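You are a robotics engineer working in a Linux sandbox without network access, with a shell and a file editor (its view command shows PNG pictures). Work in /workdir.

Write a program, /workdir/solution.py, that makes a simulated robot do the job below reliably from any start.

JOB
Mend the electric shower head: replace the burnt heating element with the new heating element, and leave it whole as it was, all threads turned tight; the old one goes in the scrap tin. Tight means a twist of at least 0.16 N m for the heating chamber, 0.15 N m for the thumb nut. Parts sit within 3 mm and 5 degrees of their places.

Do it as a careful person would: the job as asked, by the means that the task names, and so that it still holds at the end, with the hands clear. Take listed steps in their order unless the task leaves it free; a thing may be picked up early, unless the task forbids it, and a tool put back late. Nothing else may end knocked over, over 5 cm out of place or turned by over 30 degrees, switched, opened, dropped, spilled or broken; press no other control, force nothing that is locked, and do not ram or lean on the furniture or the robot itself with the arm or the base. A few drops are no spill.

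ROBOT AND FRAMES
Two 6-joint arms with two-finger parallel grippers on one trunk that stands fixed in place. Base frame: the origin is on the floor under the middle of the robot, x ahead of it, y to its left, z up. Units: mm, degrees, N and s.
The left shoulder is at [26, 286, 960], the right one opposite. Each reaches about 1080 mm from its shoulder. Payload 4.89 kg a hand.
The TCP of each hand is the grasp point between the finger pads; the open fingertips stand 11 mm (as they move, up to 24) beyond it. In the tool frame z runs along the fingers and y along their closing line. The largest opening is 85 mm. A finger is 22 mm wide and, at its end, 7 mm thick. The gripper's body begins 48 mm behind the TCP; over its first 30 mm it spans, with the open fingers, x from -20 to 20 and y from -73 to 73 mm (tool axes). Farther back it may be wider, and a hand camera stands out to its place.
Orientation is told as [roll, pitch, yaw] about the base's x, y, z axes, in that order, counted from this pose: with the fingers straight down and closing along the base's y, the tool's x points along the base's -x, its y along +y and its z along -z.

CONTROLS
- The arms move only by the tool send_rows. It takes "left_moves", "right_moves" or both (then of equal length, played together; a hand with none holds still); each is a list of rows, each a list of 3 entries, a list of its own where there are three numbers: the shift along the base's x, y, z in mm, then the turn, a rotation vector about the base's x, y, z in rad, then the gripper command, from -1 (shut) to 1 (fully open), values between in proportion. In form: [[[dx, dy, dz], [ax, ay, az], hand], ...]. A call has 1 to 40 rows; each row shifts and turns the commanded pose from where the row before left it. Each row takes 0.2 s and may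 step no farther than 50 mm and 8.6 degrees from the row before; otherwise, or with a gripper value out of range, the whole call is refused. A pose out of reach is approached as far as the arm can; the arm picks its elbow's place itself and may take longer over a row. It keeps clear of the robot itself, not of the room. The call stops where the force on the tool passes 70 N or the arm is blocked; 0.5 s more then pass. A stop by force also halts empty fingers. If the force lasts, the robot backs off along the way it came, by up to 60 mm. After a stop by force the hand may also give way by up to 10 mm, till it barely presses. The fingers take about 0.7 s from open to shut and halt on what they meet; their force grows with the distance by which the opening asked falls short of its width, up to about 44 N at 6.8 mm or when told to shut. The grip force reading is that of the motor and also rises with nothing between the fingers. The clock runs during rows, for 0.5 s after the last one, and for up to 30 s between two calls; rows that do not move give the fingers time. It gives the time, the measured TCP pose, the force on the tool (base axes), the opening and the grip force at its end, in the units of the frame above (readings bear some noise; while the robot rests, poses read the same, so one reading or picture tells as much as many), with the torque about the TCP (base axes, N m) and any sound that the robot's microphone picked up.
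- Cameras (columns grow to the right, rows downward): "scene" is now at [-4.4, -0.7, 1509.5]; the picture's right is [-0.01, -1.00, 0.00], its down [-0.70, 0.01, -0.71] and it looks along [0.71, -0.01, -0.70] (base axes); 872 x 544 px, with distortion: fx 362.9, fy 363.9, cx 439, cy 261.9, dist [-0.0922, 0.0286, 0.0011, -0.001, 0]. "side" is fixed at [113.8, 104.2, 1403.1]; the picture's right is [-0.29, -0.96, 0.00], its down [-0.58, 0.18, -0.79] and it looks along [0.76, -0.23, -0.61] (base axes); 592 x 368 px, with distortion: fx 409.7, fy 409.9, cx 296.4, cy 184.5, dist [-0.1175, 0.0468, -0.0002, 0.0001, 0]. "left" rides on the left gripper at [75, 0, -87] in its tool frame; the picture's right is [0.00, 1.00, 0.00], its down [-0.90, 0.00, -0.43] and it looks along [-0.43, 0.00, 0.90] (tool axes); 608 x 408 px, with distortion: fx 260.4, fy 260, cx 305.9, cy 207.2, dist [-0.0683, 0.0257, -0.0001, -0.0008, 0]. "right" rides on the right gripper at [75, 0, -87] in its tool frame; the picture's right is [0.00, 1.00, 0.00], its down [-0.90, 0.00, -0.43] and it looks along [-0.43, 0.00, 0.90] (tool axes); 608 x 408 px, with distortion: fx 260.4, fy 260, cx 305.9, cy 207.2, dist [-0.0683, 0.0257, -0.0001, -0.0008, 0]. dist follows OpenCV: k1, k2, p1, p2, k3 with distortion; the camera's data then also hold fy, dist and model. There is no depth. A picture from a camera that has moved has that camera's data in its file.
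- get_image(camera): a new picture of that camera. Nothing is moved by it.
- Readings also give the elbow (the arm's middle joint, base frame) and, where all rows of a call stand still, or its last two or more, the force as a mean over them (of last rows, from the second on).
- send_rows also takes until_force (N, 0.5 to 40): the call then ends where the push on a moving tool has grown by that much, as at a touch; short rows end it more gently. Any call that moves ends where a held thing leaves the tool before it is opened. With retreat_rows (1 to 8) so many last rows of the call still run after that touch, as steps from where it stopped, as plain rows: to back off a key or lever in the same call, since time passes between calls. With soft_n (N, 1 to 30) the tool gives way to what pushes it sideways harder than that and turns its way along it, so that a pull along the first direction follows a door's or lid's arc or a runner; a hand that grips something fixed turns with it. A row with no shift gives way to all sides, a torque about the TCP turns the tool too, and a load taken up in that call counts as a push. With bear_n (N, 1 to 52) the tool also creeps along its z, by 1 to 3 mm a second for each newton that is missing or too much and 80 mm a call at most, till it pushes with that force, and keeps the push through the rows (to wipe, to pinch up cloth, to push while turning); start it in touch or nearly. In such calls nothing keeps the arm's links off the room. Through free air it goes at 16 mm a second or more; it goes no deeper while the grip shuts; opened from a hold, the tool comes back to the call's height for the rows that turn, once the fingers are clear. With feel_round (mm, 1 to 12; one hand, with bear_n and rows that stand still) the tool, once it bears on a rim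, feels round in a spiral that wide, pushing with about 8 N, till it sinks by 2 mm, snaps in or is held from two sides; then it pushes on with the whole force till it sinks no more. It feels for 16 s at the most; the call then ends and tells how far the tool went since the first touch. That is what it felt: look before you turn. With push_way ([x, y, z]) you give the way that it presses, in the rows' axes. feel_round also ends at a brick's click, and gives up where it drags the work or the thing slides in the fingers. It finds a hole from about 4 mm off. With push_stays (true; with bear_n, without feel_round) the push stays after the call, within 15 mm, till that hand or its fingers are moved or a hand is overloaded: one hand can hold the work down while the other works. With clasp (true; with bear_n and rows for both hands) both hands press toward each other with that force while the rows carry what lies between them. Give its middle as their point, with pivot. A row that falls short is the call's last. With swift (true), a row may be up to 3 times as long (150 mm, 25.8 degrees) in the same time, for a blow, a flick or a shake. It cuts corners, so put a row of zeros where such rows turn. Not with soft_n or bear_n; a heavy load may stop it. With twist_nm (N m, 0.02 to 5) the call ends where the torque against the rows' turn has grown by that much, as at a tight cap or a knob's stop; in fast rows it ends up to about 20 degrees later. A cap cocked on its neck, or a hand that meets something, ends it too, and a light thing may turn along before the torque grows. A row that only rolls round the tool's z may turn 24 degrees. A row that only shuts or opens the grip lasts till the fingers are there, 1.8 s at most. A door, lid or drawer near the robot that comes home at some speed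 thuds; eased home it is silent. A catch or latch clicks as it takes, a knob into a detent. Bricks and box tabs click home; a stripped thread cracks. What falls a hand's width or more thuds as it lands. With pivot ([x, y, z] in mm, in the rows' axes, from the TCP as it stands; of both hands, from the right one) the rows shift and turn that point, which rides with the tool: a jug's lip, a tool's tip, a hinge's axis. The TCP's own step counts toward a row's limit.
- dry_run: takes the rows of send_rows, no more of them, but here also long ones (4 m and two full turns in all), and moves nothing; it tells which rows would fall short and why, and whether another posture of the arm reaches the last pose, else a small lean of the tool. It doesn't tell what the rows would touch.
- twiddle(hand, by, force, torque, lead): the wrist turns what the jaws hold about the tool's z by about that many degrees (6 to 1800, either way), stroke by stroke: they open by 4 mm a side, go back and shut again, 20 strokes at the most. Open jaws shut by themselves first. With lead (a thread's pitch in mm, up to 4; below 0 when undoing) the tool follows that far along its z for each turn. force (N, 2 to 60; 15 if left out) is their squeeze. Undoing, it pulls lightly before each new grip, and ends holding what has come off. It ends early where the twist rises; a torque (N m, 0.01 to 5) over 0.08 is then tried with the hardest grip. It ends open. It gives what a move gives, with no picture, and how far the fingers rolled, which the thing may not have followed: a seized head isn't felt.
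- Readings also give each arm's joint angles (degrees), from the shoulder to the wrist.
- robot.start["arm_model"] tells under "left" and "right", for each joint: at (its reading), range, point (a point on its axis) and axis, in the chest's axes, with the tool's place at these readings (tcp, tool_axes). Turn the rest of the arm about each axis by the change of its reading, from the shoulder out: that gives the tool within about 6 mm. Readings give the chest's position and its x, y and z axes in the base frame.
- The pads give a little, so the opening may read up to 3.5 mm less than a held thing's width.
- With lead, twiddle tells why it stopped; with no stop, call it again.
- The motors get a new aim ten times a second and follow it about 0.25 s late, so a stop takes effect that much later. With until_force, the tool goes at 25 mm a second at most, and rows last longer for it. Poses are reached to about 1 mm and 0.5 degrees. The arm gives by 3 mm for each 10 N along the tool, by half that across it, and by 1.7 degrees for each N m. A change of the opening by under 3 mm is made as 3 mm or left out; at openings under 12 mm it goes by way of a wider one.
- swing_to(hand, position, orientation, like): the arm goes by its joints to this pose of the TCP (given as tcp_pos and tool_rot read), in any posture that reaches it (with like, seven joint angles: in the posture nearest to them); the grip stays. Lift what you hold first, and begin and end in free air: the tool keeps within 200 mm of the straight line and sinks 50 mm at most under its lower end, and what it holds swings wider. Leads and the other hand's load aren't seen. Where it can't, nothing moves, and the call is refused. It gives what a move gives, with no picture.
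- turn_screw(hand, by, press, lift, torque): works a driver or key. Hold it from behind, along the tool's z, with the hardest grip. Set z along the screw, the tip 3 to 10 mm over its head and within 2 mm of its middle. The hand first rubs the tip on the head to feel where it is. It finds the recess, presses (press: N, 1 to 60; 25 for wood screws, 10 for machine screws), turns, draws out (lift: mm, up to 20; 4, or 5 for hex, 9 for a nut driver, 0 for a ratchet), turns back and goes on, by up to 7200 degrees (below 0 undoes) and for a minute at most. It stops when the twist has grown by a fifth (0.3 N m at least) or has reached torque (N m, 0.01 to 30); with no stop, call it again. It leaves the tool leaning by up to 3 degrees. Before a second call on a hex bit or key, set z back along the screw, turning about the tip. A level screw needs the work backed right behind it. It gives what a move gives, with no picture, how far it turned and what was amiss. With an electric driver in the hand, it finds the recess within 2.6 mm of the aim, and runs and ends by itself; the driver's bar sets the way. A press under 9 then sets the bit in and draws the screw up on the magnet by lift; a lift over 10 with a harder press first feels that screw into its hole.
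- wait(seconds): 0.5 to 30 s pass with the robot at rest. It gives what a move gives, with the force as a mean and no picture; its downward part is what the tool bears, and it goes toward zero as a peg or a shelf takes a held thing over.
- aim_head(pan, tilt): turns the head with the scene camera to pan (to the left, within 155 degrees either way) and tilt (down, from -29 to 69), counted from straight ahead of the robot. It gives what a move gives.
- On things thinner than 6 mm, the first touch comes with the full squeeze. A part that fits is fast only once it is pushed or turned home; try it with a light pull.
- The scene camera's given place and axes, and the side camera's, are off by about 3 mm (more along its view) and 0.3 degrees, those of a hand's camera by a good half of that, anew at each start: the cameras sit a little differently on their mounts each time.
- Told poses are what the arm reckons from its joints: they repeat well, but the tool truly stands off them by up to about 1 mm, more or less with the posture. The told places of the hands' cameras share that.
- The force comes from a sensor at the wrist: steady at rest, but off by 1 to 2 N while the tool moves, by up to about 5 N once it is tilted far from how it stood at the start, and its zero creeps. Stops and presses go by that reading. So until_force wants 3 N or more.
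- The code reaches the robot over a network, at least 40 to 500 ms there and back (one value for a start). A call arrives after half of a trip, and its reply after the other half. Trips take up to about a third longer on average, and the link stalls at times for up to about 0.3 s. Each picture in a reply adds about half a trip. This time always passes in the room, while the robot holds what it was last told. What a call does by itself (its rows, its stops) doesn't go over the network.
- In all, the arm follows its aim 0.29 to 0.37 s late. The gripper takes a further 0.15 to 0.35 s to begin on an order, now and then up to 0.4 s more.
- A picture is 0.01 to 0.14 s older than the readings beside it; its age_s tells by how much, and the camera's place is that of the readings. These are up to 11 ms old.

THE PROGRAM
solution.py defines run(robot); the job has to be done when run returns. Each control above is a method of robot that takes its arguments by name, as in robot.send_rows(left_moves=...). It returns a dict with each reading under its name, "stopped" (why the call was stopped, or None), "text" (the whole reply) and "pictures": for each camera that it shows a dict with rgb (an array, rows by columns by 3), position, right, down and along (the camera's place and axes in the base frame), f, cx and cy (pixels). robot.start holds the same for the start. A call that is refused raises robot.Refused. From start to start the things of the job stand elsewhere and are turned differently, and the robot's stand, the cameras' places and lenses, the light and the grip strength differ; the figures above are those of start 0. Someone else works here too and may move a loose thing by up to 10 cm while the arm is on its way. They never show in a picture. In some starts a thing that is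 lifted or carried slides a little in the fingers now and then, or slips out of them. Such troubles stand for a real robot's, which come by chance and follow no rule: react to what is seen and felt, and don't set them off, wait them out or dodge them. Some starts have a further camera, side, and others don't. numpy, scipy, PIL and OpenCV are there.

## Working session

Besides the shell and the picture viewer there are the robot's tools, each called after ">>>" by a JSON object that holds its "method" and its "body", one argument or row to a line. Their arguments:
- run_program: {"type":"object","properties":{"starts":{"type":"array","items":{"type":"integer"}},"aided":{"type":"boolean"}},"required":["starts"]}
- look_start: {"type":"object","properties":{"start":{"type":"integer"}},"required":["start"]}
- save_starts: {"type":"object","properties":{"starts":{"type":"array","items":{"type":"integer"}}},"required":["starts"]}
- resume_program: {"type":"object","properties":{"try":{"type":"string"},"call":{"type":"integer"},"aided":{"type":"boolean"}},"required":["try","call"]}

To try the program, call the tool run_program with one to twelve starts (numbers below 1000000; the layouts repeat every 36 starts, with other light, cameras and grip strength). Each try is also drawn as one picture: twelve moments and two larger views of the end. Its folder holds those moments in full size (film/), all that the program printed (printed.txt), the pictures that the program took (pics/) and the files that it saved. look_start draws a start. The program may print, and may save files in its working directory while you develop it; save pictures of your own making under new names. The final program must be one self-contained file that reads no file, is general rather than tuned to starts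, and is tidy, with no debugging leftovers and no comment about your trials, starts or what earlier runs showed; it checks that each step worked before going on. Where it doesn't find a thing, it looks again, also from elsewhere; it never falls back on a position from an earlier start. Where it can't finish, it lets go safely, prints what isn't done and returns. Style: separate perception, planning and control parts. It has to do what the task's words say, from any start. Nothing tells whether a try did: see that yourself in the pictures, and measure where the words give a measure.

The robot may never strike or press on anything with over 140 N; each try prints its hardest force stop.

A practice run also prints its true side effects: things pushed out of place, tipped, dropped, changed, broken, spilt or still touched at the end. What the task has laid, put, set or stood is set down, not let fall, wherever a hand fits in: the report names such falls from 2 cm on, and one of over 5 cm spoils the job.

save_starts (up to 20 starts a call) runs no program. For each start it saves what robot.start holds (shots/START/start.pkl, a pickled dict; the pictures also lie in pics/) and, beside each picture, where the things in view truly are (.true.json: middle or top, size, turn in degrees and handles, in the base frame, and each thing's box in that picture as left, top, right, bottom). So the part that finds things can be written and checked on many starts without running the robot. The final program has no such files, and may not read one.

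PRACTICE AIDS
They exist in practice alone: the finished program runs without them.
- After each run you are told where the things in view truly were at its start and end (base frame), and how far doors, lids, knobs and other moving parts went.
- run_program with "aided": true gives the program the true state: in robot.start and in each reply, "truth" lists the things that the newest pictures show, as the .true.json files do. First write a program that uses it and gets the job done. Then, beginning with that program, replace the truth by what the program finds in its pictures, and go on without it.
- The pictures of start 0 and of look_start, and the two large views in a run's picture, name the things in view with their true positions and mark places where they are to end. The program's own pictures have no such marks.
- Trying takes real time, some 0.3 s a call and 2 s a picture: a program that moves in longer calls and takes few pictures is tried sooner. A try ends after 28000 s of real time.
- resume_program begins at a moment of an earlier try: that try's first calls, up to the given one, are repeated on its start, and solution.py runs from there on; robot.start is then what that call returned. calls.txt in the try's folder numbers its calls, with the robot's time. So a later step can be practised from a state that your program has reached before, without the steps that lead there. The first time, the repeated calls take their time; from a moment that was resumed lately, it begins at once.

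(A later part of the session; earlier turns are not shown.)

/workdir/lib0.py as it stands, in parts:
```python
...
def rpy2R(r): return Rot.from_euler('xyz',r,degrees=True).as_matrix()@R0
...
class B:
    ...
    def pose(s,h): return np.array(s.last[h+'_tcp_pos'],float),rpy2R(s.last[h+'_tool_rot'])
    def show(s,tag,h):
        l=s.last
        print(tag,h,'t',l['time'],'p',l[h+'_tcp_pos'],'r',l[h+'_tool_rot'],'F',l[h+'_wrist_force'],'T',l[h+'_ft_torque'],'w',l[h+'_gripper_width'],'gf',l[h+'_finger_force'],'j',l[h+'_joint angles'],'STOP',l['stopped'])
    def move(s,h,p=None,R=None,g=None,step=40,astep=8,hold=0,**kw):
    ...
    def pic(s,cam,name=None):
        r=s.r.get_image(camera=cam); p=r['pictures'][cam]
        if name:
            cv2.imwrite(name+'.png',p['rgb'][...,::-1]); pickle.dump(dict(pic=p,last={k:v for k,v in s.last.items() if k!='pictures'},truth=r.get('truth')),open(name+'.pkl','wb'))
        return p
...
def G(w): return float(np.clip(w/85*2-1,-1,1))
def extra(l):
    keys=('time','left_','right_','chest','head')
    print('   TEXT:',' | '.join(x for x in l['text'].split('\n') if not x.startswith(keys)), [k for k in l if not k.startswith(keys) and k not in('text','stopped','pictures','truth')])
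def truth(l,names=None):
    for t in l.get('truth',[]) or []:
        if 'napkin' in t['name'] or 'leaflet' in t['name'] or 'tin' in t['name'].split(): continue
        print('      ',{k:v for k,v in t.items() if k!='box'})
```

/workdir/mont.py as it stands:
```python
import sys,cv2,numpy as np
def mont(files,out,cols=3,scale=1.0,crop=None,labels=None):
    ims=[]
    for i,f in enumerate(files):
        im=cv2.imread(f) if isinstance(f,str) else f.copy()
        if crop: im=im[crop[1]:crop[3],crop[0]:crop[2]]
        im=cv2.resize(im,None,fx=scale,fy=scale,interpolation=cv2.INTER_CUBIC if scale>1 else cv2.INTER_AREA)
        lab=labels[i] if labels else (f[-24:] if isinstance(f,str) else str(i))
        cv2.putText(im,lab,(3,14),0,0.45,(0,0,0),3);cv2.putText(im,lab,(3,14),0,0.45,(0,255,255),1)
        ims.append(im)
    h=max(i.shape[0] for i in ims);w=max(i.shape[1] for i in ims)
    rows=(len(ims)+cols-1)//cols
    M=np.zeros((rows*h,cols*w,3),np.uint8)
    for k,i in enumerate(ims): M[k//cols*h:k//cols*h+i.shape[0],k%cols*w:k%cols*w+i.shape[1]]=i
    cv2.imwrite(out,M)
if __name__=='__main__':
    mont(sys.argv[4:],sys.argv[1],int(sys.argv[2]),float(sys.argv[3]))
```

View /workdir/v/a.png

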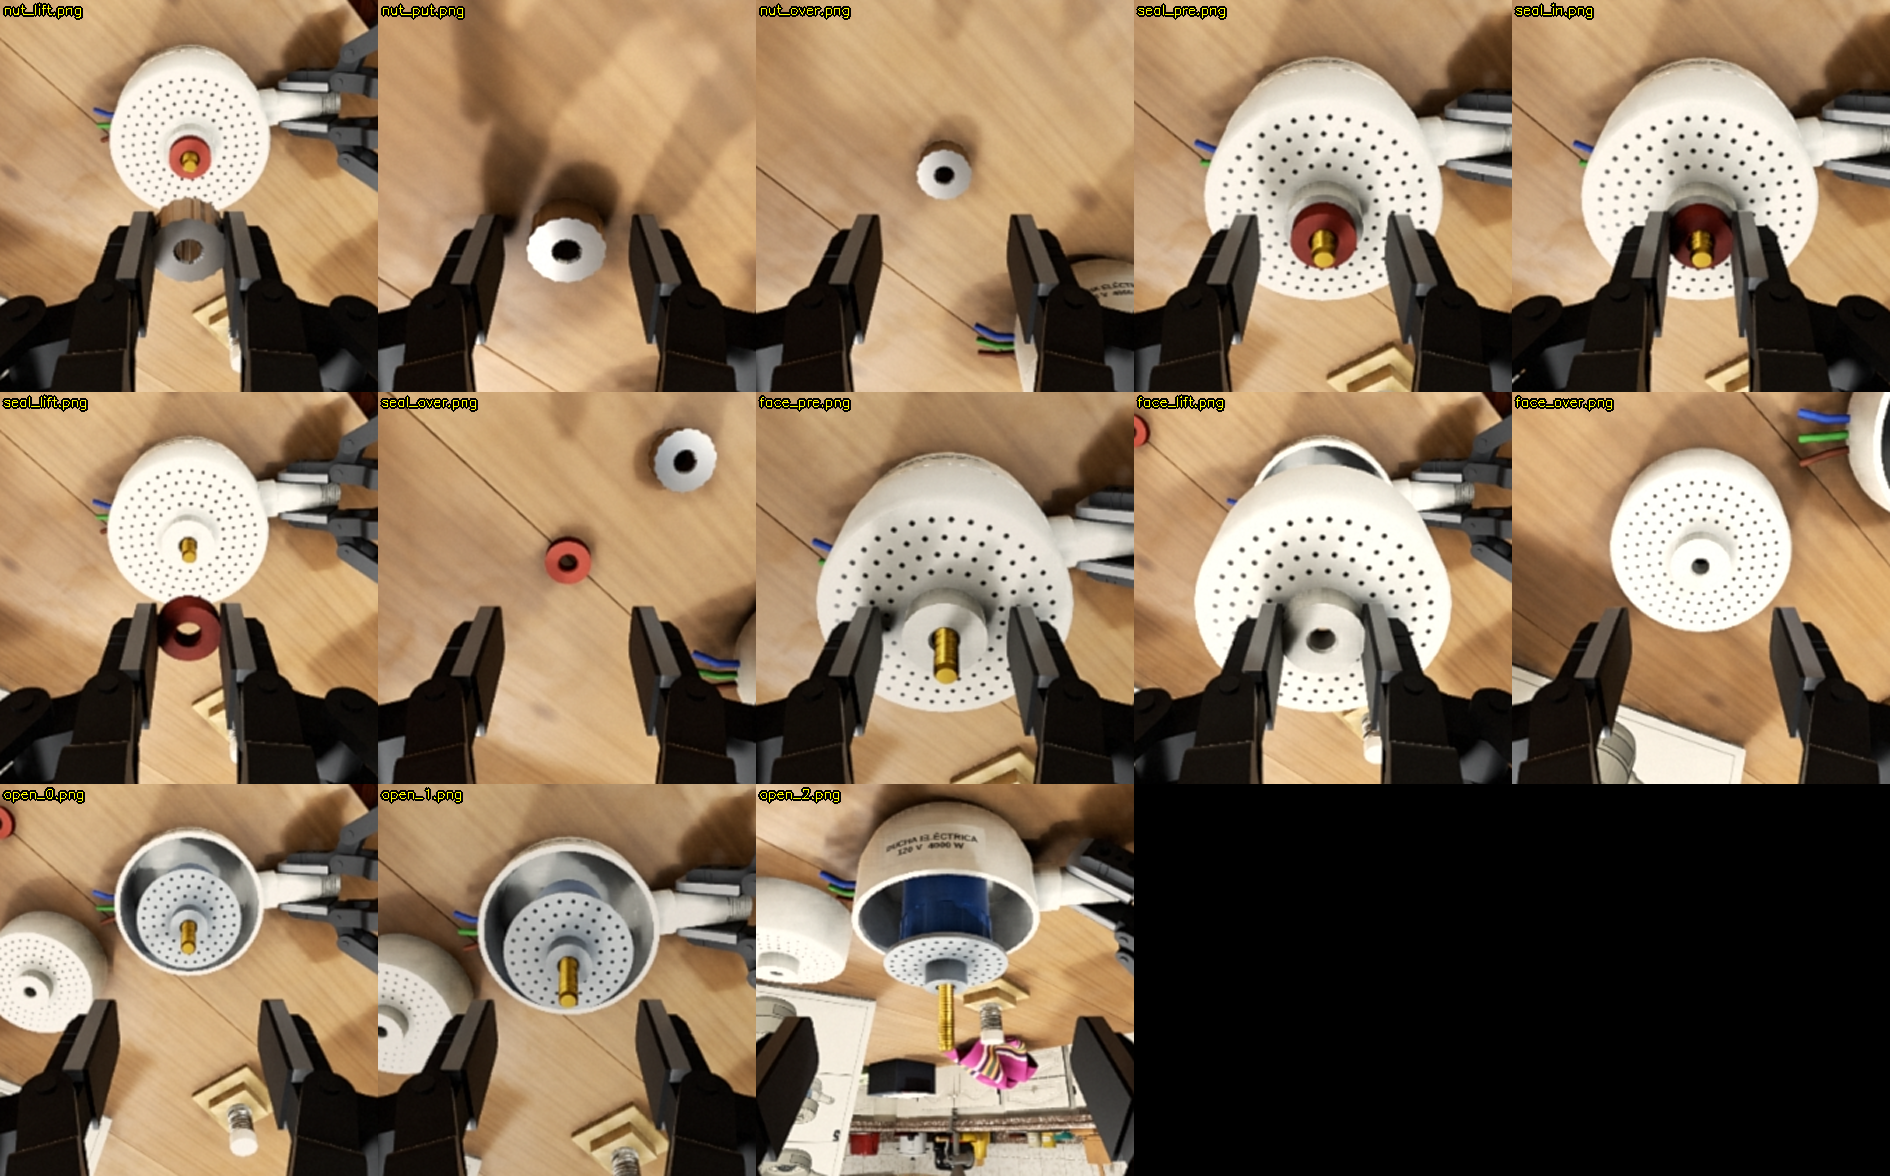

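```bash
cd /workdir; cat lib0.py > solution.py; cat >> solution.py <<'E'
def run(robot):
    b=B(robot); b.grip={'left':-1,'right':1}
    s=np.array([668.5,-85.7,0.]); Rr=rpy2R([0,0,90]); h='right'
    def park(xy,ztcp,name,w):
        p,_=b.pose(h); b.move(h,[p[0],p[1],940],step=10); b.move(h,R=Rr); b.pic(h,name+'_lift')
        b.move(h,[xy[0],xy[1],940]); b.move(h,[xy[0],xy[1],ztcp+8])
        l=b.move(h,[xy[0],xy[1],ztcp-5],step=2,until_force=4); extra(l)
        b.move(h,g=G(w),hold=2)
        b.move(h,[xy[0],xy[1],ztcp+70]); b.pic(h,name+'_over'); b.move(h,[xy[0],xy[1],940])
    def roll(a,dz,n,**kw):
        b.last=robot.send_rows(right_moves=[[[0,0,dz/n],[0,0,np.radians(a/n)],b.grip[h]]]*n+[[[0,0,0],[0,0,0],b.grip[h]]]*kw.pop('hold',0),**kw); b.show('roll',h)
    b.move(h,s+[0,0,940],g=G(45)); b.move(h,s+[0,0,839]); b.pic(h,'sieve_pre')
    b.move(h,g=-1,hold=3)
    park((850,-220),740+29,'sieve',45)
    b.move(h,s+[0,0,920],rpy2R([0,0,0]),g=G(65)); b.pic(h,'ch_0')
    b.move(h,s+[0,0,816]); b.pic(h,'ch_1')
    b.move(h,g=-1,hold=3)
    for i in range(6): roll(3,0,1,hold=2)
    roll(162,0,9); truth(robot.get_image(camera='right'))
    for k in range(8):
        b.move(h,g=G(58),hold=2); roll(-180,0,8); b.move(h,g=-1,hold=2); roll(180,1,9,hold=2); truth(robot.get_image(camera='right'))
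        p,_=b.pose(h)
        b.move(h,p+[0,0,3],step=1,hold=2)
        if b.last['right_wrist_force'][2]>-3: break
        b.move(h,p,hold=2)
    park((720,30),740+64,'ch',65)
    b.move(h,s+[0,0,920],g=1);b.pic(h,'el_0'); b.move(h,s+[0,0,850]); b.pic(h,'el_1')
    truth(robot.get_image(camera='right'))
E
```

```text
(no output)
```

>>> {"method": "resume_program", "body": {
  "try": "runs/006_start1",
  "call": 69,
  "aided": true
}}

```text
start 1: the program ran to its end; ended at 363 s after 62 calls; force stops 0; side effects: shower body is still touched; picture: runs/007_start1/film.png
truly, at the start (base frame, mm): shower body middle [652.0, -88.0, 765.0], turned 8.0 degrees; spray face middle [668.0, -86.0, 814.0], turned 8.0 degrees; seal ring middle [668.0, -86.0, 842.0], turned 8.0 degrees; new heating element middle [618.0, 138.0, 775.0], turned -52.0 degrees; thumb nut middle [668.0, -86.0, 853.0], turned 8.0 degrees; scrap tin top [990.0, -245.0, 744.0], turned -53.0 degrees; spares block middle [618.0, 138.0, 750.0], turned -52.0 degrees; woven napkin middle [570.0, 460.0, 768.0], its own corners [[625.0, 475.0, 765.0], [527.0, 453.0, 740.0], [583.0, 377.0, 740.0], [668.0, 491.0, 740.0]], 23% lying open
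truly, at the end (base frame, mm): shower body middle [652.0, -88.0, 765.0], turned 8.0 degrees; sieve disc middle [851.0, -218.0, 747.0], turned 8.0 degrees; spray face middle [791.0, -19.0, 764.0], turned 9.0 degrees; seal ring middle [810.0, -139.0, 744.0], turned 9.0 degrees; new heating element middle [618.0, 138.0, 775.0], turned -52.0 degrees; heating chamber middle [721.0, 31.0, 792.0], turned -81.0 degrees; thumb nut middle [760.0, -189.0, 747.0], turned 17.0 degrees; burnt heating element middle [669.0, -85.0, 780.0], turned 8.0 degrees; scrap tin top [990.0, -245.0, 744.0], turned -53.0 degrees; spares block middle [618.0, 138.0, 750.0], turned -52.0 degrees; scrap tin middle [990.0, -245.0, 756.0], turned -53.0 degrees; leaflet middle [984.0, 160.0, 873.0], turned -27.0 degrees
t joints allow a turn about the tool's z of: [240.0, -110.0] | stopped in row 6 (right hand): the force on the tool changed by as much as was asked; the commanded pose now lies on the row's line, as far along as the tool got ["right joints allow a turn about the tool's z of", 'stopped in row 6 (right hand)']
move right t 357.0 p [720.7, 30.0, 806.4] r [0.1, 0.1, 90.3] F [0.2, 0.2, 0.3] T [0.02, 0.06, 0.02] w 65.5 gf 0.1 j [24.6, 52.3, 0.0, 63.6, 115.7, 90.0, -65.7] STOP None
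move right t 358.1 p [719.3, 30.1, 873.9] r [0.1, 0.1, 90.4] F [0.0, 0.3, -0.3] T [-0.02, 0.02, -0.02] w 65.5 gf 0.0 j [24.7, 48.2, 0.0, 60.7, 108.8, 90.0, -65.7] STOP None
move right t 359.4 p [719.5, 30.1, 940.2] r [0.1, 0.1, 90.3] F [0.1, -0.1, -0.1] T [0.05, 0.03, -0.01] w 65.5 gf 0.0 j [24.6, 45.5, 0.0, 55.5, 100.9, 90.0, -65.7] STOP None
move right t 361.0 p [668.7, -86.5, 920.1] r [0.1, 0.0, 90.0] F [0.5, 0.2, 0.4] T [0.0, 0.1, -0.01] w 85.1 gf 0.1 j [17.6, 31.7, 0.0, 82.3, 113.9, 90.0, -72.4] STOP None
move right t 362.3 p [668.6, -85.5, 849.4] r [0.2, 0.1, 90.0] F [0.1, 0.0, 0.5] T [0.02, 0.03, 0.02] w 85.1 gf 0.0 j [17.7, 36.3, 0.0, 86.1, 122.2, 90.1, -72.3] STOP None
       {'name': 'shower body', 'centre': [652.0, -88.0, 765.0], 'size': [180.0, 98.0, 50.0], 'yaw': 8.0, 'tilt': 0, 'foot_top_z': [740.0, 790.0]}
       {'name': 'sieve disc', 'centre': [851.0, -218.0, 747.0], 'size': [64.0, 61.0, 14.0], 'yaw': 8.0, 'tilt': 0, 'foot_top_z': [740.0, 754.0]}
       {'name': 'spray face', 'centre': [791.0, -19.0, 764.0], 'size': [100.0, 98.0, 48.0], 'yaw': 9.0, 'tilt': 0, 'foot_top_z': [740.0, 788.0]}
       {'name': 'seal ring', 'centre': [810.0, -139.0, 744.0], 'size': [23.0, 22.0, 8.0], 'yaw': 9.0, 'tilt': 0, 'foot_top_z': [740.0, 748.0]}
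       {'name': 'new heating element', 'centre': [618.0, 138.0, 775.0], 'size': [25.0, 25.0, 53.0], 'yaw': -52.0, 'tilt': 0, 'foot_top_z': [749.0, 802.0]}
       {'name': 'heating chamber', 'centre': [721.0, 31.0, 792.0], 'size': [48.0, 48.0, 104.0], 'yaw': -81.0, 'tilt': 0, 'foot_top_z': [740.0, 844.0]}
       {'name': 'thumb nut', 'centre': [760.0, -189.0, 747.0], 'size': [26.0, 25.0, 14.0], 'yaw': 17.0, 'tilt': 0, 'foot_top_z': [740.0, 754.0]}
       {'name': 'burnt heating element', 'centre': [669.0, -85.0, 780.0], 'size': [25.0, 25.0, 53.0], 'yaw': 8.0, 'tilt': 0, 'foot_top_z': [753.0, 806.0]}
       {'name': 'spares block', 'centre': [618.0, 138.0, 750.0], 'size': [70.0, 70.0, 20.0], 'yaw': -52.0, 'tilt': 0, 'foot_top_z': [740.0, 760.0]}
```

```bash
cd /workdir/runs/007_start1; grep -v "^       {'name': '[^h]" printed.txt | sed 's/ j \[[^]]*\]//' | cut -c1-170 | head -75; tail -2 calls.txt;  python3 -c "
import sys; sys.path.insert(0,'/workdir')
from mont import mont
mont([x+'.png' for x in 'sieve_pre sieve_lift sieve_over ch_0 ch_1 ch_lift ch_over el_0 el_1'.split()],'/workdir/v/a.png',5,1.4,(170,80,440,360))"
```

```text
move right t 270.5 p [668.3, -85.8, 940.1] r [-0.2, -0.2, 90.1] F [0.1, -0.4, 0.5] T [0.07, 0.0, 0.01] w 45.1 gf 0.0 STOP None
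move right t 271.9 p [669.0, -86.2, 839.3] r [-0.1, -0.3, 90.1] F [0.3, -0.2, 0.2] T [0.05, 0.02, 0.02] w 45.1 gf 0.0 STOP None
move right t 274.0 p [669.0, -86.2, 839.1] r [-0.2, -0.3, 90.1] F [0.3, -0.3, 0.5] T [0.04, 0.04, 0.02] w 21.5 gf 26.7 STOP None
move right t 276.9 p [668.6, -86.1, 939.5] r [-0.2, -0.3, 90.1] F [0.2, 0.2, -0.2] T [0.0, 0.03, -0.01] w 21.5 gf 26.6 STOP None
move right t 277.9 p [668.6, -86.0, 939.5] r [-0.2, 0.2, 90.1] F [0.4, 0.4, -0.2] T [-0.03, 0.06, -0.01] w 21.5 gf 26.2 STOP None
move right t 280.0 p [850.1, -220.4, 940.8] r [0.1, 0.1, 89.6] F [-0.8, 0.7, 0.2] T [-0.1, -0.1, 0.0] w 21.5 gf 26.6 STOP None
move right t 281.8 p [850.3, -219.3, 776.9] r [0.0, 0.1, 89.6] F [0.1, 0.3, 0.6] T [-0.01, 0.03, 0.01] w 21.5 gf 26.5 STOP None
move right t 283.8 p [850.4, -219.4, 768.7] r [0.0, 0.1, 89.6] F [-0.1, 0.1, 1.9] T [0.05, -0.07, 0.02] w 21.5 gf 27.7 STOP stopped in row 7 (right hand): the force on th
   TEXT: right joints allow a turn about the tool's z of: [260.0, -90.0] | stopped in row 7 (right hand): the force on the tool changed by as much as was asked; the comma
move right t 285.8 p [850.4, -219.4, 768.7] r [0.0, 0.1, 89.6] F [0.0, 0.3, 0.8] T [-0.02, 0.01, 0.02] w 44.8 gf 0.0 STOP None
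move right t 286.9 p [849.8, -220.7, 838.8] r [-0.1, 0.1, 89.6] F [-0.3, -0.2, 0.1] T [0.05, -0.02, -0.01] w 44.8 gf 0.2 STOP None
move right t 288.4 p [849.8, -219.6, 939.9] r [-0.1, 0.1, 89.6] F [-0.3, 0.1, -0.3] T [0.0, -0.04, -0.02] w 44.8 gf 0.1 STOP None
move right t 291.6 p [668.7, -85.3, 919.3] r [0.3, -0.1, -0.1] F [0.1, -0.1, 0.4] T [0.05, 0.04, 0.0] w 65.5 gf 0.0 STOP None
move right t 293.1 p [668.8, -85.2, 816.6] r [0.3, 0.0, 0.0] F [0.2, 0.3, 0.3] T [0.0, 0.03, 0.02] w 65.5 gf 0.0 STOP None
move right t 295.4 p [668.9, -85.6, 816.7] r [0.2, -0.1, 0.0] F [-0.1, -0.1, 0.5] T [-0.02, -0.01, 0.02] w 47.7 gf 26.6 STOP None
roll right t 296.7 p [668.9, -85.6, 816.7] r [0.2, 0.0, 2.5] F [-0.2, 0.3, 0.7] T [0.02, 0.02, -0.29] w 47.7 gf 26.2 STOP None
roll right t 298.1 p [668.9, -85.6, 816.7] r [0.3, 0.0, 5.7] F [0.4, 0.4, 0.5] T [0.01, 0.08, -0.29] w 47.7 gf 26.6 STOP None
roll right t 299.4 p [668.9, -85.6, 816.8] r [0.3, 0.0, 8.8] F [0.4, 0.2, 0.4] T [0.03, 0.08, -0.25] w 47.7 gf 26.7 STOP None
roll right t 300.8 p [668.9, -85.5, 816.8] r [0.3, 0.0, 11.8] F [0.2, 0.4, -0.1] T [0.01, 0.02, -0.22] w 47.7 gf 26.8 STOP None
roll right t 302.4 p [668.9, -85.5, 816.8] r [0.3, 0.0, 14.6] F [0.0, 0.5, 0.1] T [0.0, 0.0, -0.18] w 47.7 gf 26.3 STOP None
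roll right t 303.7 p [668.9, -85.5, 816.8] r [0.3, 0.0, 18.1] F [0.1, 0.5, 0.6] T [-0.04, 0.0, -0.14] w 47.7 gf 26.8 STOP None
roll right t 306.3 p [668.3, -85.5, 818.3] r [0.3, 0.1, -179.5] F [-0.5, -0.2, 4.9] T [-0.03, 0.22, -0.03] w 47.7 gf 26.6 STOP None
       {'name': 'heating chamber', 'centre': [669.0, -85.0, 806.0], 'size': [48.0, 48.0, 104.0], 'yaw': -171.0, 'tilt': 0, 'foot_top_z': [754.0, 858.0]}
move right t 308.6 p [668.1, -85.6, 818.3] r [0.3, 0.1, -179.3] F [0.4, 0.2, 0.0] T [0.0, 0.07, 0.01] w 58.5 gf 0.1 STOP None
roll right t 310.9 p [668.2, -85.7, 816.3] r [0.1, 0.2, 0.3] F [0.4, 0.1, 0.2] T [0.01, 0.06, 0.0] w 58.5 gf 0.1 STOP None
move right t 312.9 p [668.2, -85.9, 816.5] r [0.0, 0.1, 0.3] F [0.2, 0.2, 0.4] T [-0.01, 0.03, 0.0] w 47.4 gf 26.7 STOP None
roll right t 315.9 p [668.4, -85.7, 817.9] r [0.2, 0.0, -179.7] F [0.2, 0.1, 3.1] T [-0.01, 0.09, -0.02] w 47.4 gf 26.6 STOP None
       {'name': 'heating chamber', 'centre': [669.0, -85.0, 807.0], 'size': [48.0, 48.0, 104.0], 'yaw': 9.0, 'tilt': 0, 'foot_top_z': [755.0, 859.0]}
move right t 317.8 p [668.3, -85.9, 818.5] r [0.2, 0.1, -179.8] F [0.0, -0.1, -4.1] T [-0.03, -0.02, 0.03] w 47.4 gf 26.7 STOP None
move right t 319.2 p [668.3, -85.8, 818.5] r [0.2, 0.1, -179.8] F [-0.4, -0.1, -4.4] T [-0.05, -0.06, 0.03] w 47.4 gf 26.3 STOP None
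move right t 321.8 p [668.3, -85.9, 818.0] r [0.2, 0.0, -179.8] F [0.5, 0.4, 0.1] T [-0.03, 0.08, 0.02] w 58.5 gf 0.2 STOP None
roll right t 324.2 p [668.2, -85.2, 820.1] r [0.2, 0.0, 0.1] F [0.1, -0.2, -0.1] T [0.05, 0.02, -0.01] w 58.5 gf 0.0 STOP None
move right t 326.7 p [668.2, -85.7, 820.2] r [0.1, 0.0, 0.2] F [0.2, -0.7, -0.1] T [0.02, 0.04, 0.02] w 47.4 gf 26.6 STOP None
roll right t 329.6 p [668.4, -85.5, 821.5] r [0.2, -0.1, -179.6] F [-0.6, -0.9, 2.6] T [0.08, 0.06, -0.05] w 47.4 gf 26.2 STOP None
       {'name': 'heating chamber', 'centre': [669.0, -85.0, 809.0], 'size': [48.0, 48.0, 104.0], 'yaw': -171.0, 'tilt': 0, 'foot_top_z': [757.0, 861.0]}
move right t 331.5 p [668.5, -85.7, 822.1] r [0.2, 0.0, -179.9] F [-0.1, -1.2, -4.1] T [0.06, -0.06, 0.02] w 47.4 gf 26.8 STOP None
move right t 332.9 p [668.5, -85.4, 821.7] r [0.3, -0.1, -179.9] F [-0.4, -1.9, -3.7] T [0.04, -0.02, 0.01] w 47.4 gf 26.9 STOP None
move right t 334.9 p [668.6, -85.5, 821.6] r [0.2, -0.1, -179.9] F [0.1, -0.2, 0.5] T [0.04, 0.01, -0.01] w 58.5 gf 0.1 STOP None
roll right t 337.2 p [668.4, -85.0, 823.0] r [0.0, 0.0, 0.1] F [0.6, 0.0, 0.2] T [0.02, 0.1, 0.0] w 58.5 gf 0.0 STOP None
move right t 339.0 p [668.2, -85.4, 823.2] r [-0.1, 0.0, 0.1] F [0.1, -0.2, 0.2] T [-0.09, 0.03, -0.01] w 47.4 gf 26.8 STOP None
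roll right t 341.9 p [668.2, -85.3, 824.7] r [0.0, -0.1, -179.7] F [-0.1, -0.3, 2.7] T [0.03, 0.02, -0.01] w 47.4 gf 26.2 STOP None
       {'name': 'heating chamber', 'centre': [669.0, -85.0, 810.0], 'size': [48.0, 48.0, 104.0], 'yaw': 9.0, 'tilt': 0, 'foot_top_z': [758.0, 862.0]}
move right t 343.8 p [668.2, -85.4, 826.7] r [0.0, -0.1, -179.9] F [-0.2, -0.5, -0.8] T [0.0, 0.01, -0.02] w 47.4 gf 26.6 STOP None
move right t 347.0 p [668.5, -85.4, 939.9] r [0.0, -0.1, -179.9] F [0.4, -0.4, -0.7] T [0.1, 0.06, -0.01] w 47.4 gf 26.9 STOP None
move right t 350.1 p [668.6, -85.2, 939.1] r [0.2, 0.1, 90.3] F [0.2, 0.3, -0.6] T [-0.03, 0.04, 0.0] w 47.4 gf 26.5 STOP None
move right t 351.9 p [719.4, 30.1, 940.4] r [0.2, 0.1, 90.4] F [0.2, 0.2, -0.3] T [0.01, 0.03, 0.01] w 47.4 gf 26.8 STOP None
move right t 353.4 p [720.5, 30.0, 811.9] r [0.2, 0.1, 90.4] F [0.3, 0.2, 0.2] T [0.0, 0.04, 0.01] w 47.4 gf 26.6 STOP None
move right t 355.2 p [720.7, 30.1, 806.5] r [0.1, 0.1, 90.3] F [0.4, 0.5, 1.3] T [-0.03, 0.02, 0.02] w 47.4 gf 26.6 STOP stopped in row 6 (right hand): the force on the t
   TEXT: right joints allow a turn about the tool's z of: [240.0, -110.0] | stopped in row 6 (right hand): the force on the tool changed by as much as was asked; the comm
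move right t 357.0 p [720.7, 30.0, 806.4] r [0.1, 0.1, 90.3] F [0.2, 0.2, 0.3] T [0.02, 0.06, 0.02] w 65.5 gf 0.1 STOP None
move right t 358.1 p [719.3, 30.1, 873.9] r [0.1, 0.1, 90.4] F [0.0, 0.3, -0.3] T [-0.02, 0.02, -0.02] w 65.5 gf 0.0 STOP None
move right t 359.4 p [719.5, 30.1, 940.2] r [0.1, 0.1, 90.3] F [0.1, -0.1, -0.1] T [0.05, 0.03, -0.01] w 65.5 gf 0.0 STOP None
move right t 361.0 p [668.7, -86.5, 920.1] r [0.1, 0.0, 90.0] F [0.5, 0.2, 0.4] T [0.0, 0.1, -0.01] w 85.1 gf 0.1 STOP None
move right t 362.3 p [668.6, -85.5, 849.4] r [0.2, 0.1, 90.0] F [0.1, 0.0, 0.5] T [0.02, 0.03, 0.02] w 85.1 gf 0.0 STOP None
       {'name': 'heating chamber', 'centre': [721.0, 31.0, 792.0], 'size': [48.0, 48.0, 104.0], 'yaw': -81.0, 'tilt': 0, 'foot_top_z': [740.0, 844.0]}
130 362.4 s get_image
131 362.5 s get_image
```

View /workdir/v/a.png

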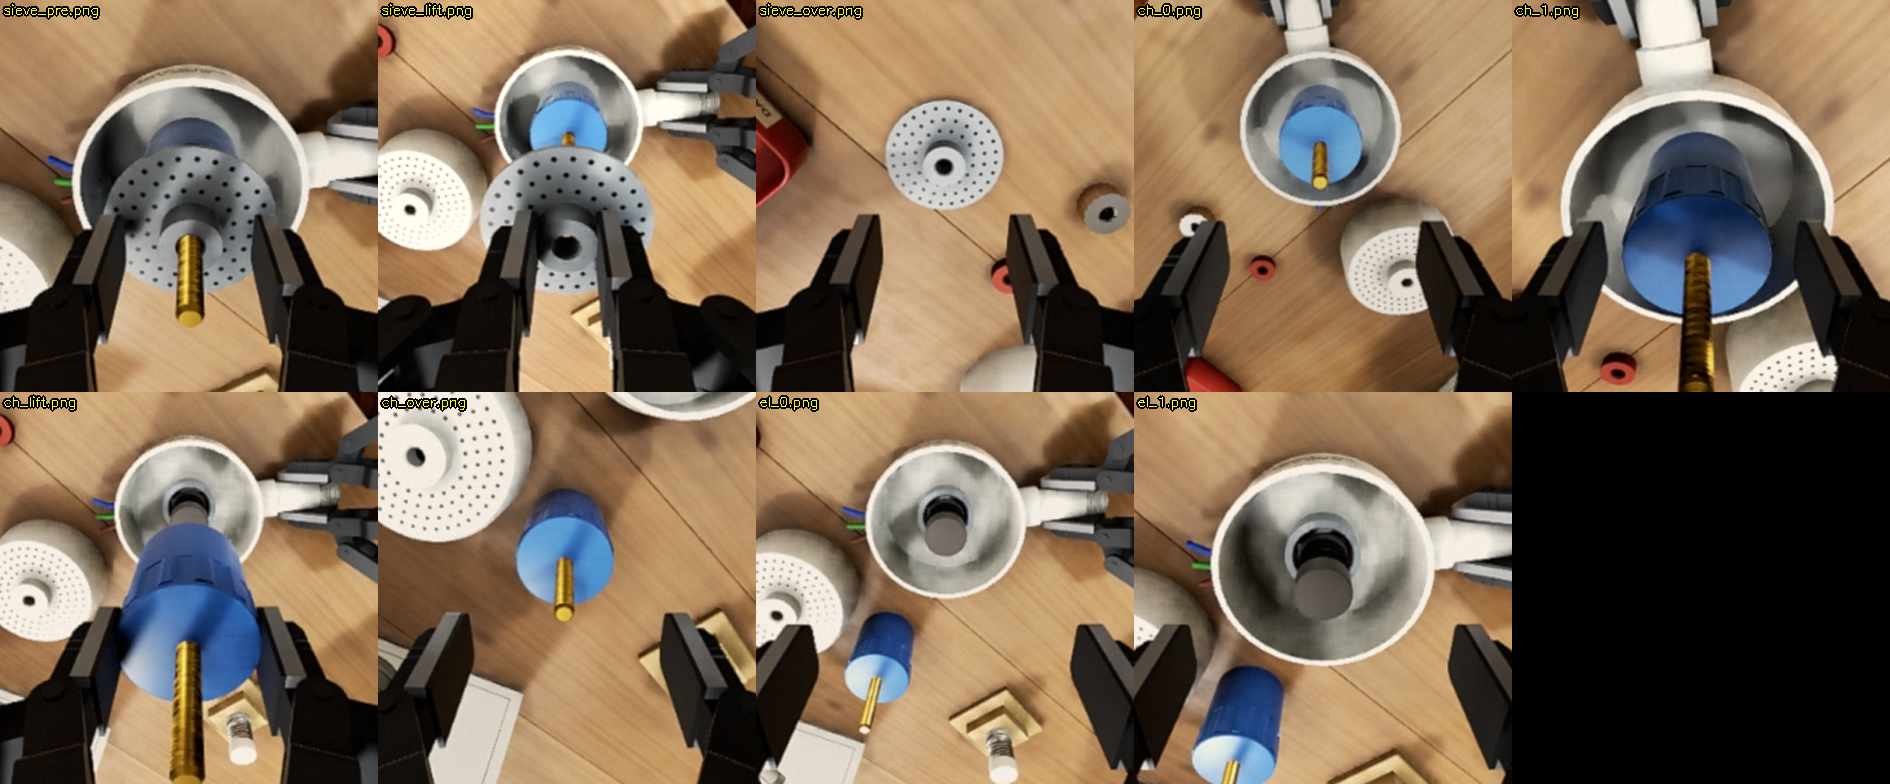

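```bash
cd /workdir; cat lib0.py > solution.py; cat >> solution.py <<'E'
def run(robot):
    b=B(robot); b.grip={'left':-1,'right':1}
    s=np.array([668.5,-85.7,0.]); Rr=rpy2R([0,0,90]); h='right'
    b.move(h,s+[0,0,817],g=G(45)); b.move(h,g=-1,hold=3); b.pic(h,'old_in')
    for i in range(10):
        b.last=robot.send_rows(right_moves=[[[0,0,1.2],[0,0,0],-1]]+[[[0,0,0],[0,0,0],-1]]*2); b.show('pull',h); extra(b.last)
    b.move(h,s+[0,0,920],step=10); b.pic(h,'old_lift')
    # show it to the left camera
    b.move(h,s+[-30,60,900]); b.pic('left','old_left')
    t=np.array([990,-245,744.]); R=rpy2R([0,-30,10])
    b.move(h,s+[0,0,950]); 
    b.move(h,t-R[:,2]*64+[0,0,110],R); b.pic(h,'tin_0')
    b.move(h,t-R[:,2]*64+[0,0,20]); extra(b.move(h,t-R[:,2]*64+[0,0,-5],step=2,until_force=4)); b.pic(h,'tin_1')
    b.move(h,g=G(45),hold=3); extra(b.last)
    b.move(h,t-R[:,2]*64+[0,0,90]); b.pic(h,'tin_2'); truth(robot.get_image(camera='right'))
    b.move(h,s+[0,0,950],Rr); b.move(h,s+[0,0,850],g=1); b.pic(h,'sock_0'); b.move(h,s+[0,50,830]); b.pic(h,'sock_1')
    b.move(h,s+[0,0,950],g=G(45))
    e=np.array([618,138,0.]); Re=rpy2R([0,0,30])
    b.move(h,e+[0,0,950],Re); b.move(h,e+[0,0,813]); b.move(h,g=-1,hold=3)
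    for i in range(4):
        b.last=robot.send_rows(right_moves=[[[0,0,1.5],[0,0,0],-1]]+[[[0,0,0],[0,0,0],-1]]*2); b.show('pull',h); extra(b.last)
    b.move(h,e+[0,0,900],step=10); b.pic(h,'new_lift'); b.pic('side','new_side')
    b.move(h,s+[0,0,900],Rr); b.move(h,s+[0,0,835]); b.pic(h,'new_pre')
    for i in range(18):
        b.last=robot.send_rows(right_moves=[[[0,0,-1.5],[0,0,0],-1]]+[[[0,0,0],[0,0,0],-1]]*2); b.show('push',h); extra(b.last)
        if b.last['right_wrist_force'][2]>25: break
    truth(robot.get_image(camera='right'))
    b.move(h,g=G(45),hold=3);b.move(h,s+[0,0,870]); b.pic(h,'new_in');truth(robot.get_image(camera='right'))
E
```

```text
(no output)
```

>>> {"method": "resume_program", "body": {
  "try": "runs/007_start1",
  "call": 131,
  "aided": true
}}

```text
start 1: the program ran to its end; ended at 451 s after 69 calls; force stops 0; side effects: shower body is still touched; picture: runs/008_start1/film.png
truly, at the start (base frame, mm): shower body middle [652.0, -88.0, 765.0], turned 8.0 degrees; spray face middle [668.0, -86.0, 814.0], turned 8.0 degrees; seal ring middle [668.0, -86.0, 842.0], turned 8.0 degrees; new heating element middle [618.0, 138.0, 775.0], turned -52.0 degrees; thumb nut middle [668.0, -86.0, 853.0], turned 8.0 degrees; scrap tin top [990.0, -245.0, 744.0], turned -53.0 degrees; spares block middle [618.0, 138.0, 750.0], turned -52.0 degrees; woven napkin middle [570.0, 460.0, 768.0], its own corners [[625.0, 475.0, 765.0], [527.0, 453.0, 740.0], [583.0, 377.0, 740.0], [668.0, 491.0, 740.0]], 23% lying open
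truly, at the end (base frame, mm): shower body middle [652.0, -88.0, 765.0], turned 8.0 degrees; sieve disc middle [851.0, -218.0, 747.0], turned 8.0 degrees; spray face middle [791.0, -19.0, 764.0], turned 9.0 degrees; seal ring middle [810.0, -139.0, 744.0], turned 9.0 degrees; new heating element middle [669.0, -85.0, 780.0], turned 8.0 degrees; heating chamber middle [721.0, 31.0, 792.0], turned -81.0 degrees; thumb nut middle [760.0, -189.0, 747.0], turned 17.0 degrees; burnt heating element middle [985.0, -225.0, 757.0], turned -96.0 degrees; scrap tin top [990.0, -245.0, 744.0], turned -53.0 degrees; spares block middle [618.0, 138.0, 750.0], turned -52.0 degrees; scrap tin middle [990.0, -245.0, 756.0], turned -53.0 degrees; leaflet middle [984.0, 160.0, 873.0], turned -27.0 degrees
2.0, 8.0], 'yaw': 9.0, 'tilt': 0, 'foot_top_z': [740.0, 748.0]}
       {'name': 'new heating element', 'centre': [669.0, -85.0, 780.0], 'size': [25.0, 25.0, 53.0], 'yaw': 8.0, 'tilt': 0, 'foot_top_z': [753.0, 806.0]}
       {'name': 'heating chamber', 'centre': [721.0, 31.0, 792.0], 'size': [48.0, 48.0, 104.0], 'yaw': -81.0, 'tilt': 0, 'foot_top_z': [740.0, 844.0]}
       {'name': 'thumb nut', 'centre': [760.0, -189.0, 747.0], 'size': [26.0, 25.0, 14.0], 'yaw': 17.0, 'tilt': 0, 'foot_top_z': [740.0, 754.0]}
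       {'name': 'burnt heating element', 'centre': [985.0, -225.0, 757.0], 'size': [25.0, 25.0, 53.0], 'yaw': -96.0, 'tilt': 90, 'foot_top_z': [743.0, 770.0]}
       {'name': 'spares block', 'centre': [618.0, 138.0, 750.0], 'size': [70.0, 70.0, 20.0], 'yaw': -52.0, 'tilt': 0, 'foot_top_z': [740.0, 760.0]}
move right t 449.6 p [668.3, -85.7, 816.5] r [-0.1, 0.1, 89.8] F [0.5, -0.6, 0.3] T [0.1, 0.08, 0.0] w 45.5 gf 0.0 j [17.7, 38.7, 0.0, 87.7, 126.5, 90.1, -72.1] STOP None
move right t 450.8 p [668.4, -85.7, 861.9] r [-0.1, 0.1, 89.8] F [0.2, 0.0, -0.3] T [0.03, 0.03, -0.02] w 45.5 gf 0.0 j [17.7, 35.3, 0.0, 85.9, 121.3, 90.1, -72.1] STOP None
       {'name': 'shower body', 'centre': [652.0, -88.0, 765.0], 'size': [180.0, 98.0, 50.0], 'yaw': 8.0, 'tilt': 0, 'foot_top_z': [740.0, 790.0]}
       {'name': 'sieve disc', 'centre': [851.0, -218.0, 747.0], 'size': [64.0, 61.0, 14.0], 'yaw': 8.0, 'tilt': 0, 'foot_top_z': [740.0, 754.0]}
       {'name': 'spray face', 'centre': [791.0, -19.0, 764.0], 'size': [100.0, 98.0, 48.0], 'yaw': 9.0, 'tilt': 0, 'foot_top_z': [740.0, 788.0]}
       {'name': 'seal ring', 'centre': [810.0, -139.0, 744.0], 'size': [23.0, 22.0, 8.0], 'yaw': 9.0, 'tilt': 0, 'foot_top_z': [740.0, 748.0]}
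       {'name': 'new heating element', 'centre': [669.0, -85.0, 780.0], 'size': [25.0, 25.0, 53.0], 'yaw': 8.0, 'tilt': 0, 'foot_top_z': [753.0, 806.0]}
       {'name': 'heating chamber', 'centre': [721.0, 31.0, 792.0], 'size': [48.0, 48.0, 104.0], 'yaw': -81.0, 'tilt': 0, 'foot_top_z': [740.0, 844.0]}
       {'name': 'thumb nut', 'centre': [760.0, -189.0, 747.0], 'size': [26.0, 25.0, 14.0], 'yaw': 17.0, 'tilt': 0, 'foot_top_z': [740.0, 754.0]}
       {'name': 'burnt heating element', 'centre': [985.0, -225.0, 757.0], 'size': [25.0, 25.0, 53.0], 'yaw': -96.0, 'tilt': 90, 'foot_top_z': [743.0, 770.0]}
       {'name': 'spares block', 'centre': [618.0, 138.0, 750.0], 'size': [70.0, 70.0, 20.0], 'yaw': -52.0, 'tilt': 0, 'foot_top_z': [740.0, 760.0]}
```

```bash
cd /workdir/runs/008_start1; grep -v "^       {'name': '[^nb]" printed.txt | grep -v "TEXT:  \[\]"| sed 's/ j \[[^]]*\]//; s/STOP None//; s/ right t//' | cut -c1-150 | head -75; tail -2 calls.txt;  python3 -c "
import sys; sys.path.insert(0,'/workdir')
from mont import mont
mont([x+'.png' for x in 'old_lift old_left tin_0 tin_1 tin_2 sock_0 sock_1 new_lift new_pre new_in'.split()],'/workdir/v/a.png',5,1.4,(170,60,440,340))"
```

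```text
move 364.2 p [668.6, -85.4, 817.4] r [0.2, 0.1, 90.0] F [0.1, -0.2, 0.7] T [0.06, 0.02, 0.01] w 45.1 gf 0.0 
move 366.3 p [668.6, -85.3, 817.5] r [0.1, 0.1, 90.0] F [0.1, 0.0, 0.9] T [0.03, 0.06, 0.04] w 24.8 gf 26.8 
pull 367.8 p [668.6, -85.4, 817.6] r [0.1, 0.1, 90.0] F [0.3, -0.1, -2.1] T [0.05, 0.02, 0.03] w 24.8 gf 26.1 
   TEXT: right joints allow a turn about the tool's z of: [240.0, -100.0] ["right joints allow a turn about the tool's z of"]
pull 369.2 p [668.7, -85.5, 818.3] r [0.0, 0.1, 90.0] F [0.1, -0.1, -3.9] T [0.04, -0.01, 0.03] w 24.8 gf 26.9 
   TEXT: right joints allow a turn about the tool's z of: [240.0, -100.0] ["right joints allow a turn about the tool's z of"]
pull 370.5 p [668.6, -85.5, 818.7] r [-0.1, 0.1, 90.0] F [-0.5, 0.1, -4.6] T [0.0, -0.14, 0.03] w 24.8 gf 27.0 
   TEXT: right joints allow a turn about the tool's z of: [240.0, -100.0] ["right joints allow a turn about the tool's z of"]
pull 371.9 p [668.7, -85.4, 821.9] r [0.2, 0.1, 90.0] F [0.0, 0.3, 0.0] T [-0.01, 0.0, -0.01] w 24.8 gf 26.8 
   TEXT: right joints allow a turn about the tool's z of: [240.0, -100.0] | heard: pop ["right joints allow a turn about the tool's z of", 'heard']
pull 373.2 p [668.7, -85.4, 823.1] r [0.2, 0.1, 90.0] F [0.2, -0.1, -0.3] T [0.03, 0.03, -0.01] w 24.8 gf 26.7 
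   TEXT: right joints allow a turn about the tool's z of: [240.0, -100.0] ["right joints allow a turn about the tool's z of"]
pull 374.6 p [668.7, -85.5, 823.9] r [0.2, 0.1, 90.0] F [0.5, -0.1, -0.2] T [0.03, 0.07, -0.02] w 24.8 gf 26.7 
   TEXT: right joints allow a turn about the tool's z of: [240.0, -100.0] ["right joints allow a turn about the tool's z of"]
pull 376.0 p [668.8, -85.1, 825.5] r [0.2, 0.1, 90.0] F [0.2, 0.1, -0.7] T [0.0, 0.02, -0.02] w 24.8 gf 26.7 
   TEXT: right joints allow a turn about the tool's z of: [240.0, -100.0] ["right joints allow a turn about the tool's z of"]
pull 377.3 p [669.0, -85.3, 826.4] r [0.2, 0.1, 90.0] F [0.4, -0.1, -0.6] T [0.03, 0.06, -0.03] w 24.8 gf 27.1 
   TEXT: right joints allow a turn about the tool's z of: [240.0, -100.0] ["right joints allow a turn about the tool's z of"]
pull 378.7 p [668.9, -85.3, 828.0] r [0.2, 0.1, 90.0] F [0.4, 0.3, -0.5] T [-0.02, 0.05, -0.02] w 24.8 gf 26.5 
   TEXT: right joints allow a turn about the tool's z of: [240.0, -100.0] ["right joints allow a turn about the tool's z of"]
pull 380.1 p [668.8, -85.4, 829.0] r [0.2, 0.1, 90.0] F [0.5, 0.1, -0.3] T [0.0, 0.06, -0.01] w 24.8 gf 27.0 
   TEXT: right joints allow a turn about the tool's z of: [240.0, -100.0] ["right joints allow a turn about the tool's z of"]
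move 382.8 p [668.3, -85.7, 920.2] r [0.2, 0.1, 90.0] F [0.2, 0.3, -0.4] T [-0.02, 0.04, -0.01] w 24.8 gf 26.9 
move 384.1 p [639.2, -25.3, 899.4] r [0.1, 0.2, 90.0] F [0.6, -0.4, -0.1] T [0.09, 0.08, 0.0] w 24.8 gf 26.7 
move 385.6 p [668.4, -85.8, 950.6] r [0.2, 0.1, 90.0] F [0.3, -0.1, -0.3] T [0.03, 0.06, -0.01] w 24.8 gf 26.4 
move 388.6 p [958.4, -251.2, 909.7] r [0.2, -29.6, 10.1] F [-0.2, -0.7, -0.7] T [0.15, -0.04, 0.1] w 24.8 gf 27.3 
move 390.1 p [959.0, -250.1, 819.6] r [0.1, -29.7, 10.2] F [0.0, -0.3, -0.7] T [0.12, -0.01, 0.08] w 24.8 gf 26.7 
move 393.2 p [959.1, -250.4, 801.7] r [0.2, -29.7, 10.2] F [0.2, -0.7, 1.1] T [0.19, -0.07, 0.12] w 24.8 gf 27.4 STOP stopped in row 13 (right hand): 
   TEXT: right joints allow a turn about the tool's z of: [180.0, -160.0] | stopped in row 13 (right hand): the force on the tool changed by as much a
move 395.3 p [959.1, -250.4, 801.8] r [0.1, -29.7, 10.2] F [0.2, -0.5, 0.0] T [0.15, 0.03, 0.1] w 45.5 gf 0.1 
   TEXT: right joints allow a turn about the tool's z of: [180.0, -160.0] ["right joints allow a turn about the tool's z of"]
move 396.7 p [958.1, -250.2, 888.9] r [0.1, -29.7, 10.1] F [0.4, -0.2, -1.2] T [0.11, -0.04, 0.06] w 45.5 gf 0.1 
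       {'name': 'new heating element', 'centre': [618.0, 138.0, 775.0], 'size': [25.0, 25.0, 53.0], 'yaw': -52.0, 'tilt': 0, 'foot_top_z': [749.0, 802
       {'name': 'burnt heating element', 'centre': [985.0, -225.0, 757.0], 'size': [25.0, 25.0, 53.0], 'yaw': -96.0, 'tilt': 90, 'foot_top_z': [743.0,
move 399.9 p [668.8, -85.3, 950.7] r [-0.5, 0.0, 90.1] F [0.9, -0.2, -0.1] T [0.06, 0.14, 0.0] w 45.5 gf 0.1 
move 401.3 p [668.9, -85.9, 849.7] r [-0.4, 0.0, 90.1] F [0.0, 0.6, 0.3] T [-0.06, 0.0, 0.01] w 85.1 gf 0.0 
move 402.6 p [668.3, -35.1, 830.5] r [-0.4, 0.1, 90.1] F [0.2, -0.3, 0.7] T [0.08, 0.03, 0.0] w 85.1 gf 0.0 
move 404.5 p [668.7, -86.4, 950.1] r [-0.2, -0.2, 90.1] F [0.1, 0.0, -0.4] T [0.0, 0.04, -0.02] w 45.1 gf 0.1 
move 406.9 p [618.2, 138.5, 950.2] r [-0.1, -0.1, 30.1] F [0.5, 0.0, 0.3] T [0.03, 0.08, 0.01] w 45.1 gf 0.0 
move 408.5 p [617.7, 138.0, 812.2] r [0.0, 0.1, 29.7] F [0.1, -0.3, 0.4] T [0.07, 0.03, 0.01] w 45.1 gf 0.1 
move 410.6 p [617.8, 137.9, 812.2] r [0.0, 0.1, 30.0] F [0.3, 0.4, 0.8] T [-0.02, 0.05, 0.01] w 24.8 gf 27.4 
pull 412.0 p [617.9, 137.6, 814.3] r [0.0, 0.1, 30.0] F [0.0, 0.1, 0.1] T [0.01, 0.01, -0.01] w 24.8 gf 26.9 
   TEXT: right joints allow a turn about the tool's z of: [170.0, -180.0] ["right joints allow a turn about the tool's z of"]
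pull 413.4 p [618.0, 137.6, 815.1] r [0.0, 0.1, 30.0] F [0.1, -0.2, 0.2] T [0.05, 0.02, -0.02] w 24.8 gf 26.9 
   TEXT: right joints allow a turn about the tool's z of: [170.0, -180.0] ["right joints allow a turn about the tool's z of"]
pull 414.7 p [617.8, 137.6, 817.3] r [0.0, 0.1, 30.0] F [0.1, 0.1, -0.3] T [0.01, 0.03, 0.0] w 24.8 gf 27.0 
   TEXT: right joints allow a turn about the tool's z of: [170.0, -180.0] ["right joints allow a turn about the tool's z of"]
pull 416.1 p [617.9, 137.8, 817.9] r [0.0, 0.1, 30.0] F [0.3, 0.1, -0.6] T [0.0, 0.05, -0.01] w 24.8 gf 26.9 
   TEXT: right joints allow a turn about the tool's z of: [170.0, -180.0] ["right joints allow a turn about the tool's z of"]
move 418.6 p [617.9, 138.1, 900.5] r [0.0, 0.0, 30.0] F [0.1, -0.4, -0.3] T [0.08, 0.01, -0.02] w 24.8 gf 27.0 
move 421.2 p [668.8, -85.7, 899.6] r [0.1, 0.1, 89.8] F [0.4, 0.4, -0.1] T [-0.04, 0.08, 0.0] w 24.8 gf 26.2 
move 422.4 p [668.2, -86.2, 835.4] r [0.1, 0.1, 89.8] F [0.4, 0.1, 0.5] T [0.0, 0.06, 0.02] w 24.8 gf 26.6 
push 423.9 p [668.3, -86.1, 833.2] r [0.1, 0.1, 89.8] F [0.1, -0.1, 0.6] T [0.04, 0.02, 0.01] w 24.8 gf 26.2 
   TEXT: right joints allow a turn about the tool's z of: [240.0, -100.0] ["right joints allow a turn about the tool's z of"]
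push 425.3 p [668.3, -86.1, 832.0] r [0.1, 0.1, 89.8] F [-0.2, -0.2, 0.5] T [0.06, -0.02, 0.01] w 24.8 gf 26.7 
   TEXT: right joints allow a turn about the tool's z of: [240.0, -100.0] ["right joints allow a turn about the tool's z of"]
push 426.7 p [668.1, -86.1, 830.4] r [0.1, 0.1, 89.8] F [-0.2, -0.5, 0.5] T [0.1, -0.02, 0.02] w 24.8 gf 27.0 
   TEXT: right joints allow a turn about the tool's z of: [240.0, -100.0] ["right joints allow a turn about the tool's z of"]
push 428.0 p [668.3, -86.2, 829.3] r [0.1, 0.1, 89.8] F [0.0, -0.3, 0.2] T [0.06, 0.01, 0.02] w 24.8 gf 26.7 
   TEXT: right joints allow a turn about the tool's z of: [240.0, -100.0] ["right joints allow a turn about the tool's z of"]
push 429.4 p [668.4, -86.4, 827.1] r [0.1, 0.1, 89.8] F [0.0, -0.3, 0.4] T [0.06, 0.0, 0.02] w 24.8 gf 26.7 
   TEXT: right joints allow a turn about the tool's z of: [240.0, -100.0] ["right joints allow a turn about the tool's z of"]
push 430.7 p [668.6, -86.4, 826.0] r [0.1, 0.1, 89.8] F [-0.2, 0.0, 0.2] T [0.04, -0.03, 0.02] w 24.8 gf 27.0 
   TEXT: right joints allow a turn about the tool's z of: [240.0, -100.0] ["right joints allow a turn about the tool's z of"]
push 432.1 p [668.4, -86.2, 825.2] r [0.1, 0.1, 89.8] F [0.0, 0.1, 0.6] T [0.05, 0.0, 0.02] w 24.8 gf 26.9 
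   TEXT: right joints allow a turn about the tool's z of: [240.0, -100.0] ["right joints allow a turn about the tool's z of"]
push 433.5 p [668.4, -86.1, 823.1] r [0.1, 0.1, 89.8] F [0.2, 0.7, 0.6] T [0.01, 0.0, 0.02] w 24.8 gf 26.4 
   TEXT: right joints allow a turn about the tool's z of: [240.0, -100.0] ["right joints allow a turn about the tool's z of"]
push 434.8 p [668.4, -86.3, 821.9] r [0.1, 0.1, 89.8] F [0.4, 0.2, 0.4] T [0.04, 0.04, 0.0] w 24.8 gf 26.7 
   TEXT: right joints allow a turn about the tool's z of: [240.0, -100.0] ["right joints allow a turn about the tool's z of"]
push 436.2 p [668.3, -86.3, 820.0] r [0.1, 0.1, 89.8] F [0.2, -0.1, 0.5] T [0.07, 0.03, 0.0] w 24.8 gf 26.8 
   TEXT: right joints allow a turn about the tool's z of: [240.0, -100.0] ["right joints allow a turn about the tool's z of"]
push 437.6 p [668.5, -86.2, 818.6] r [0.1, 0.1, 89.8] F [0.4, -0.3, 0.4] T [0.08, 0.07, 0.0] w 24.8 gf 26.6 
   TEXT: right joints allow a turn about the tool's z of: [240.0, -100.0] ["right joints allow a turn about the tool's z of"]
push 438.9 p [668.4, -86.2, 817.7] r [0.1, 0.1, 89.8] F [0.2, -0.6, 2.5] T [0.11, 0.03, 0.01] w 24.8 gf 27.1 
199 450.9 s get_image
200 451.0 s get_image
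```

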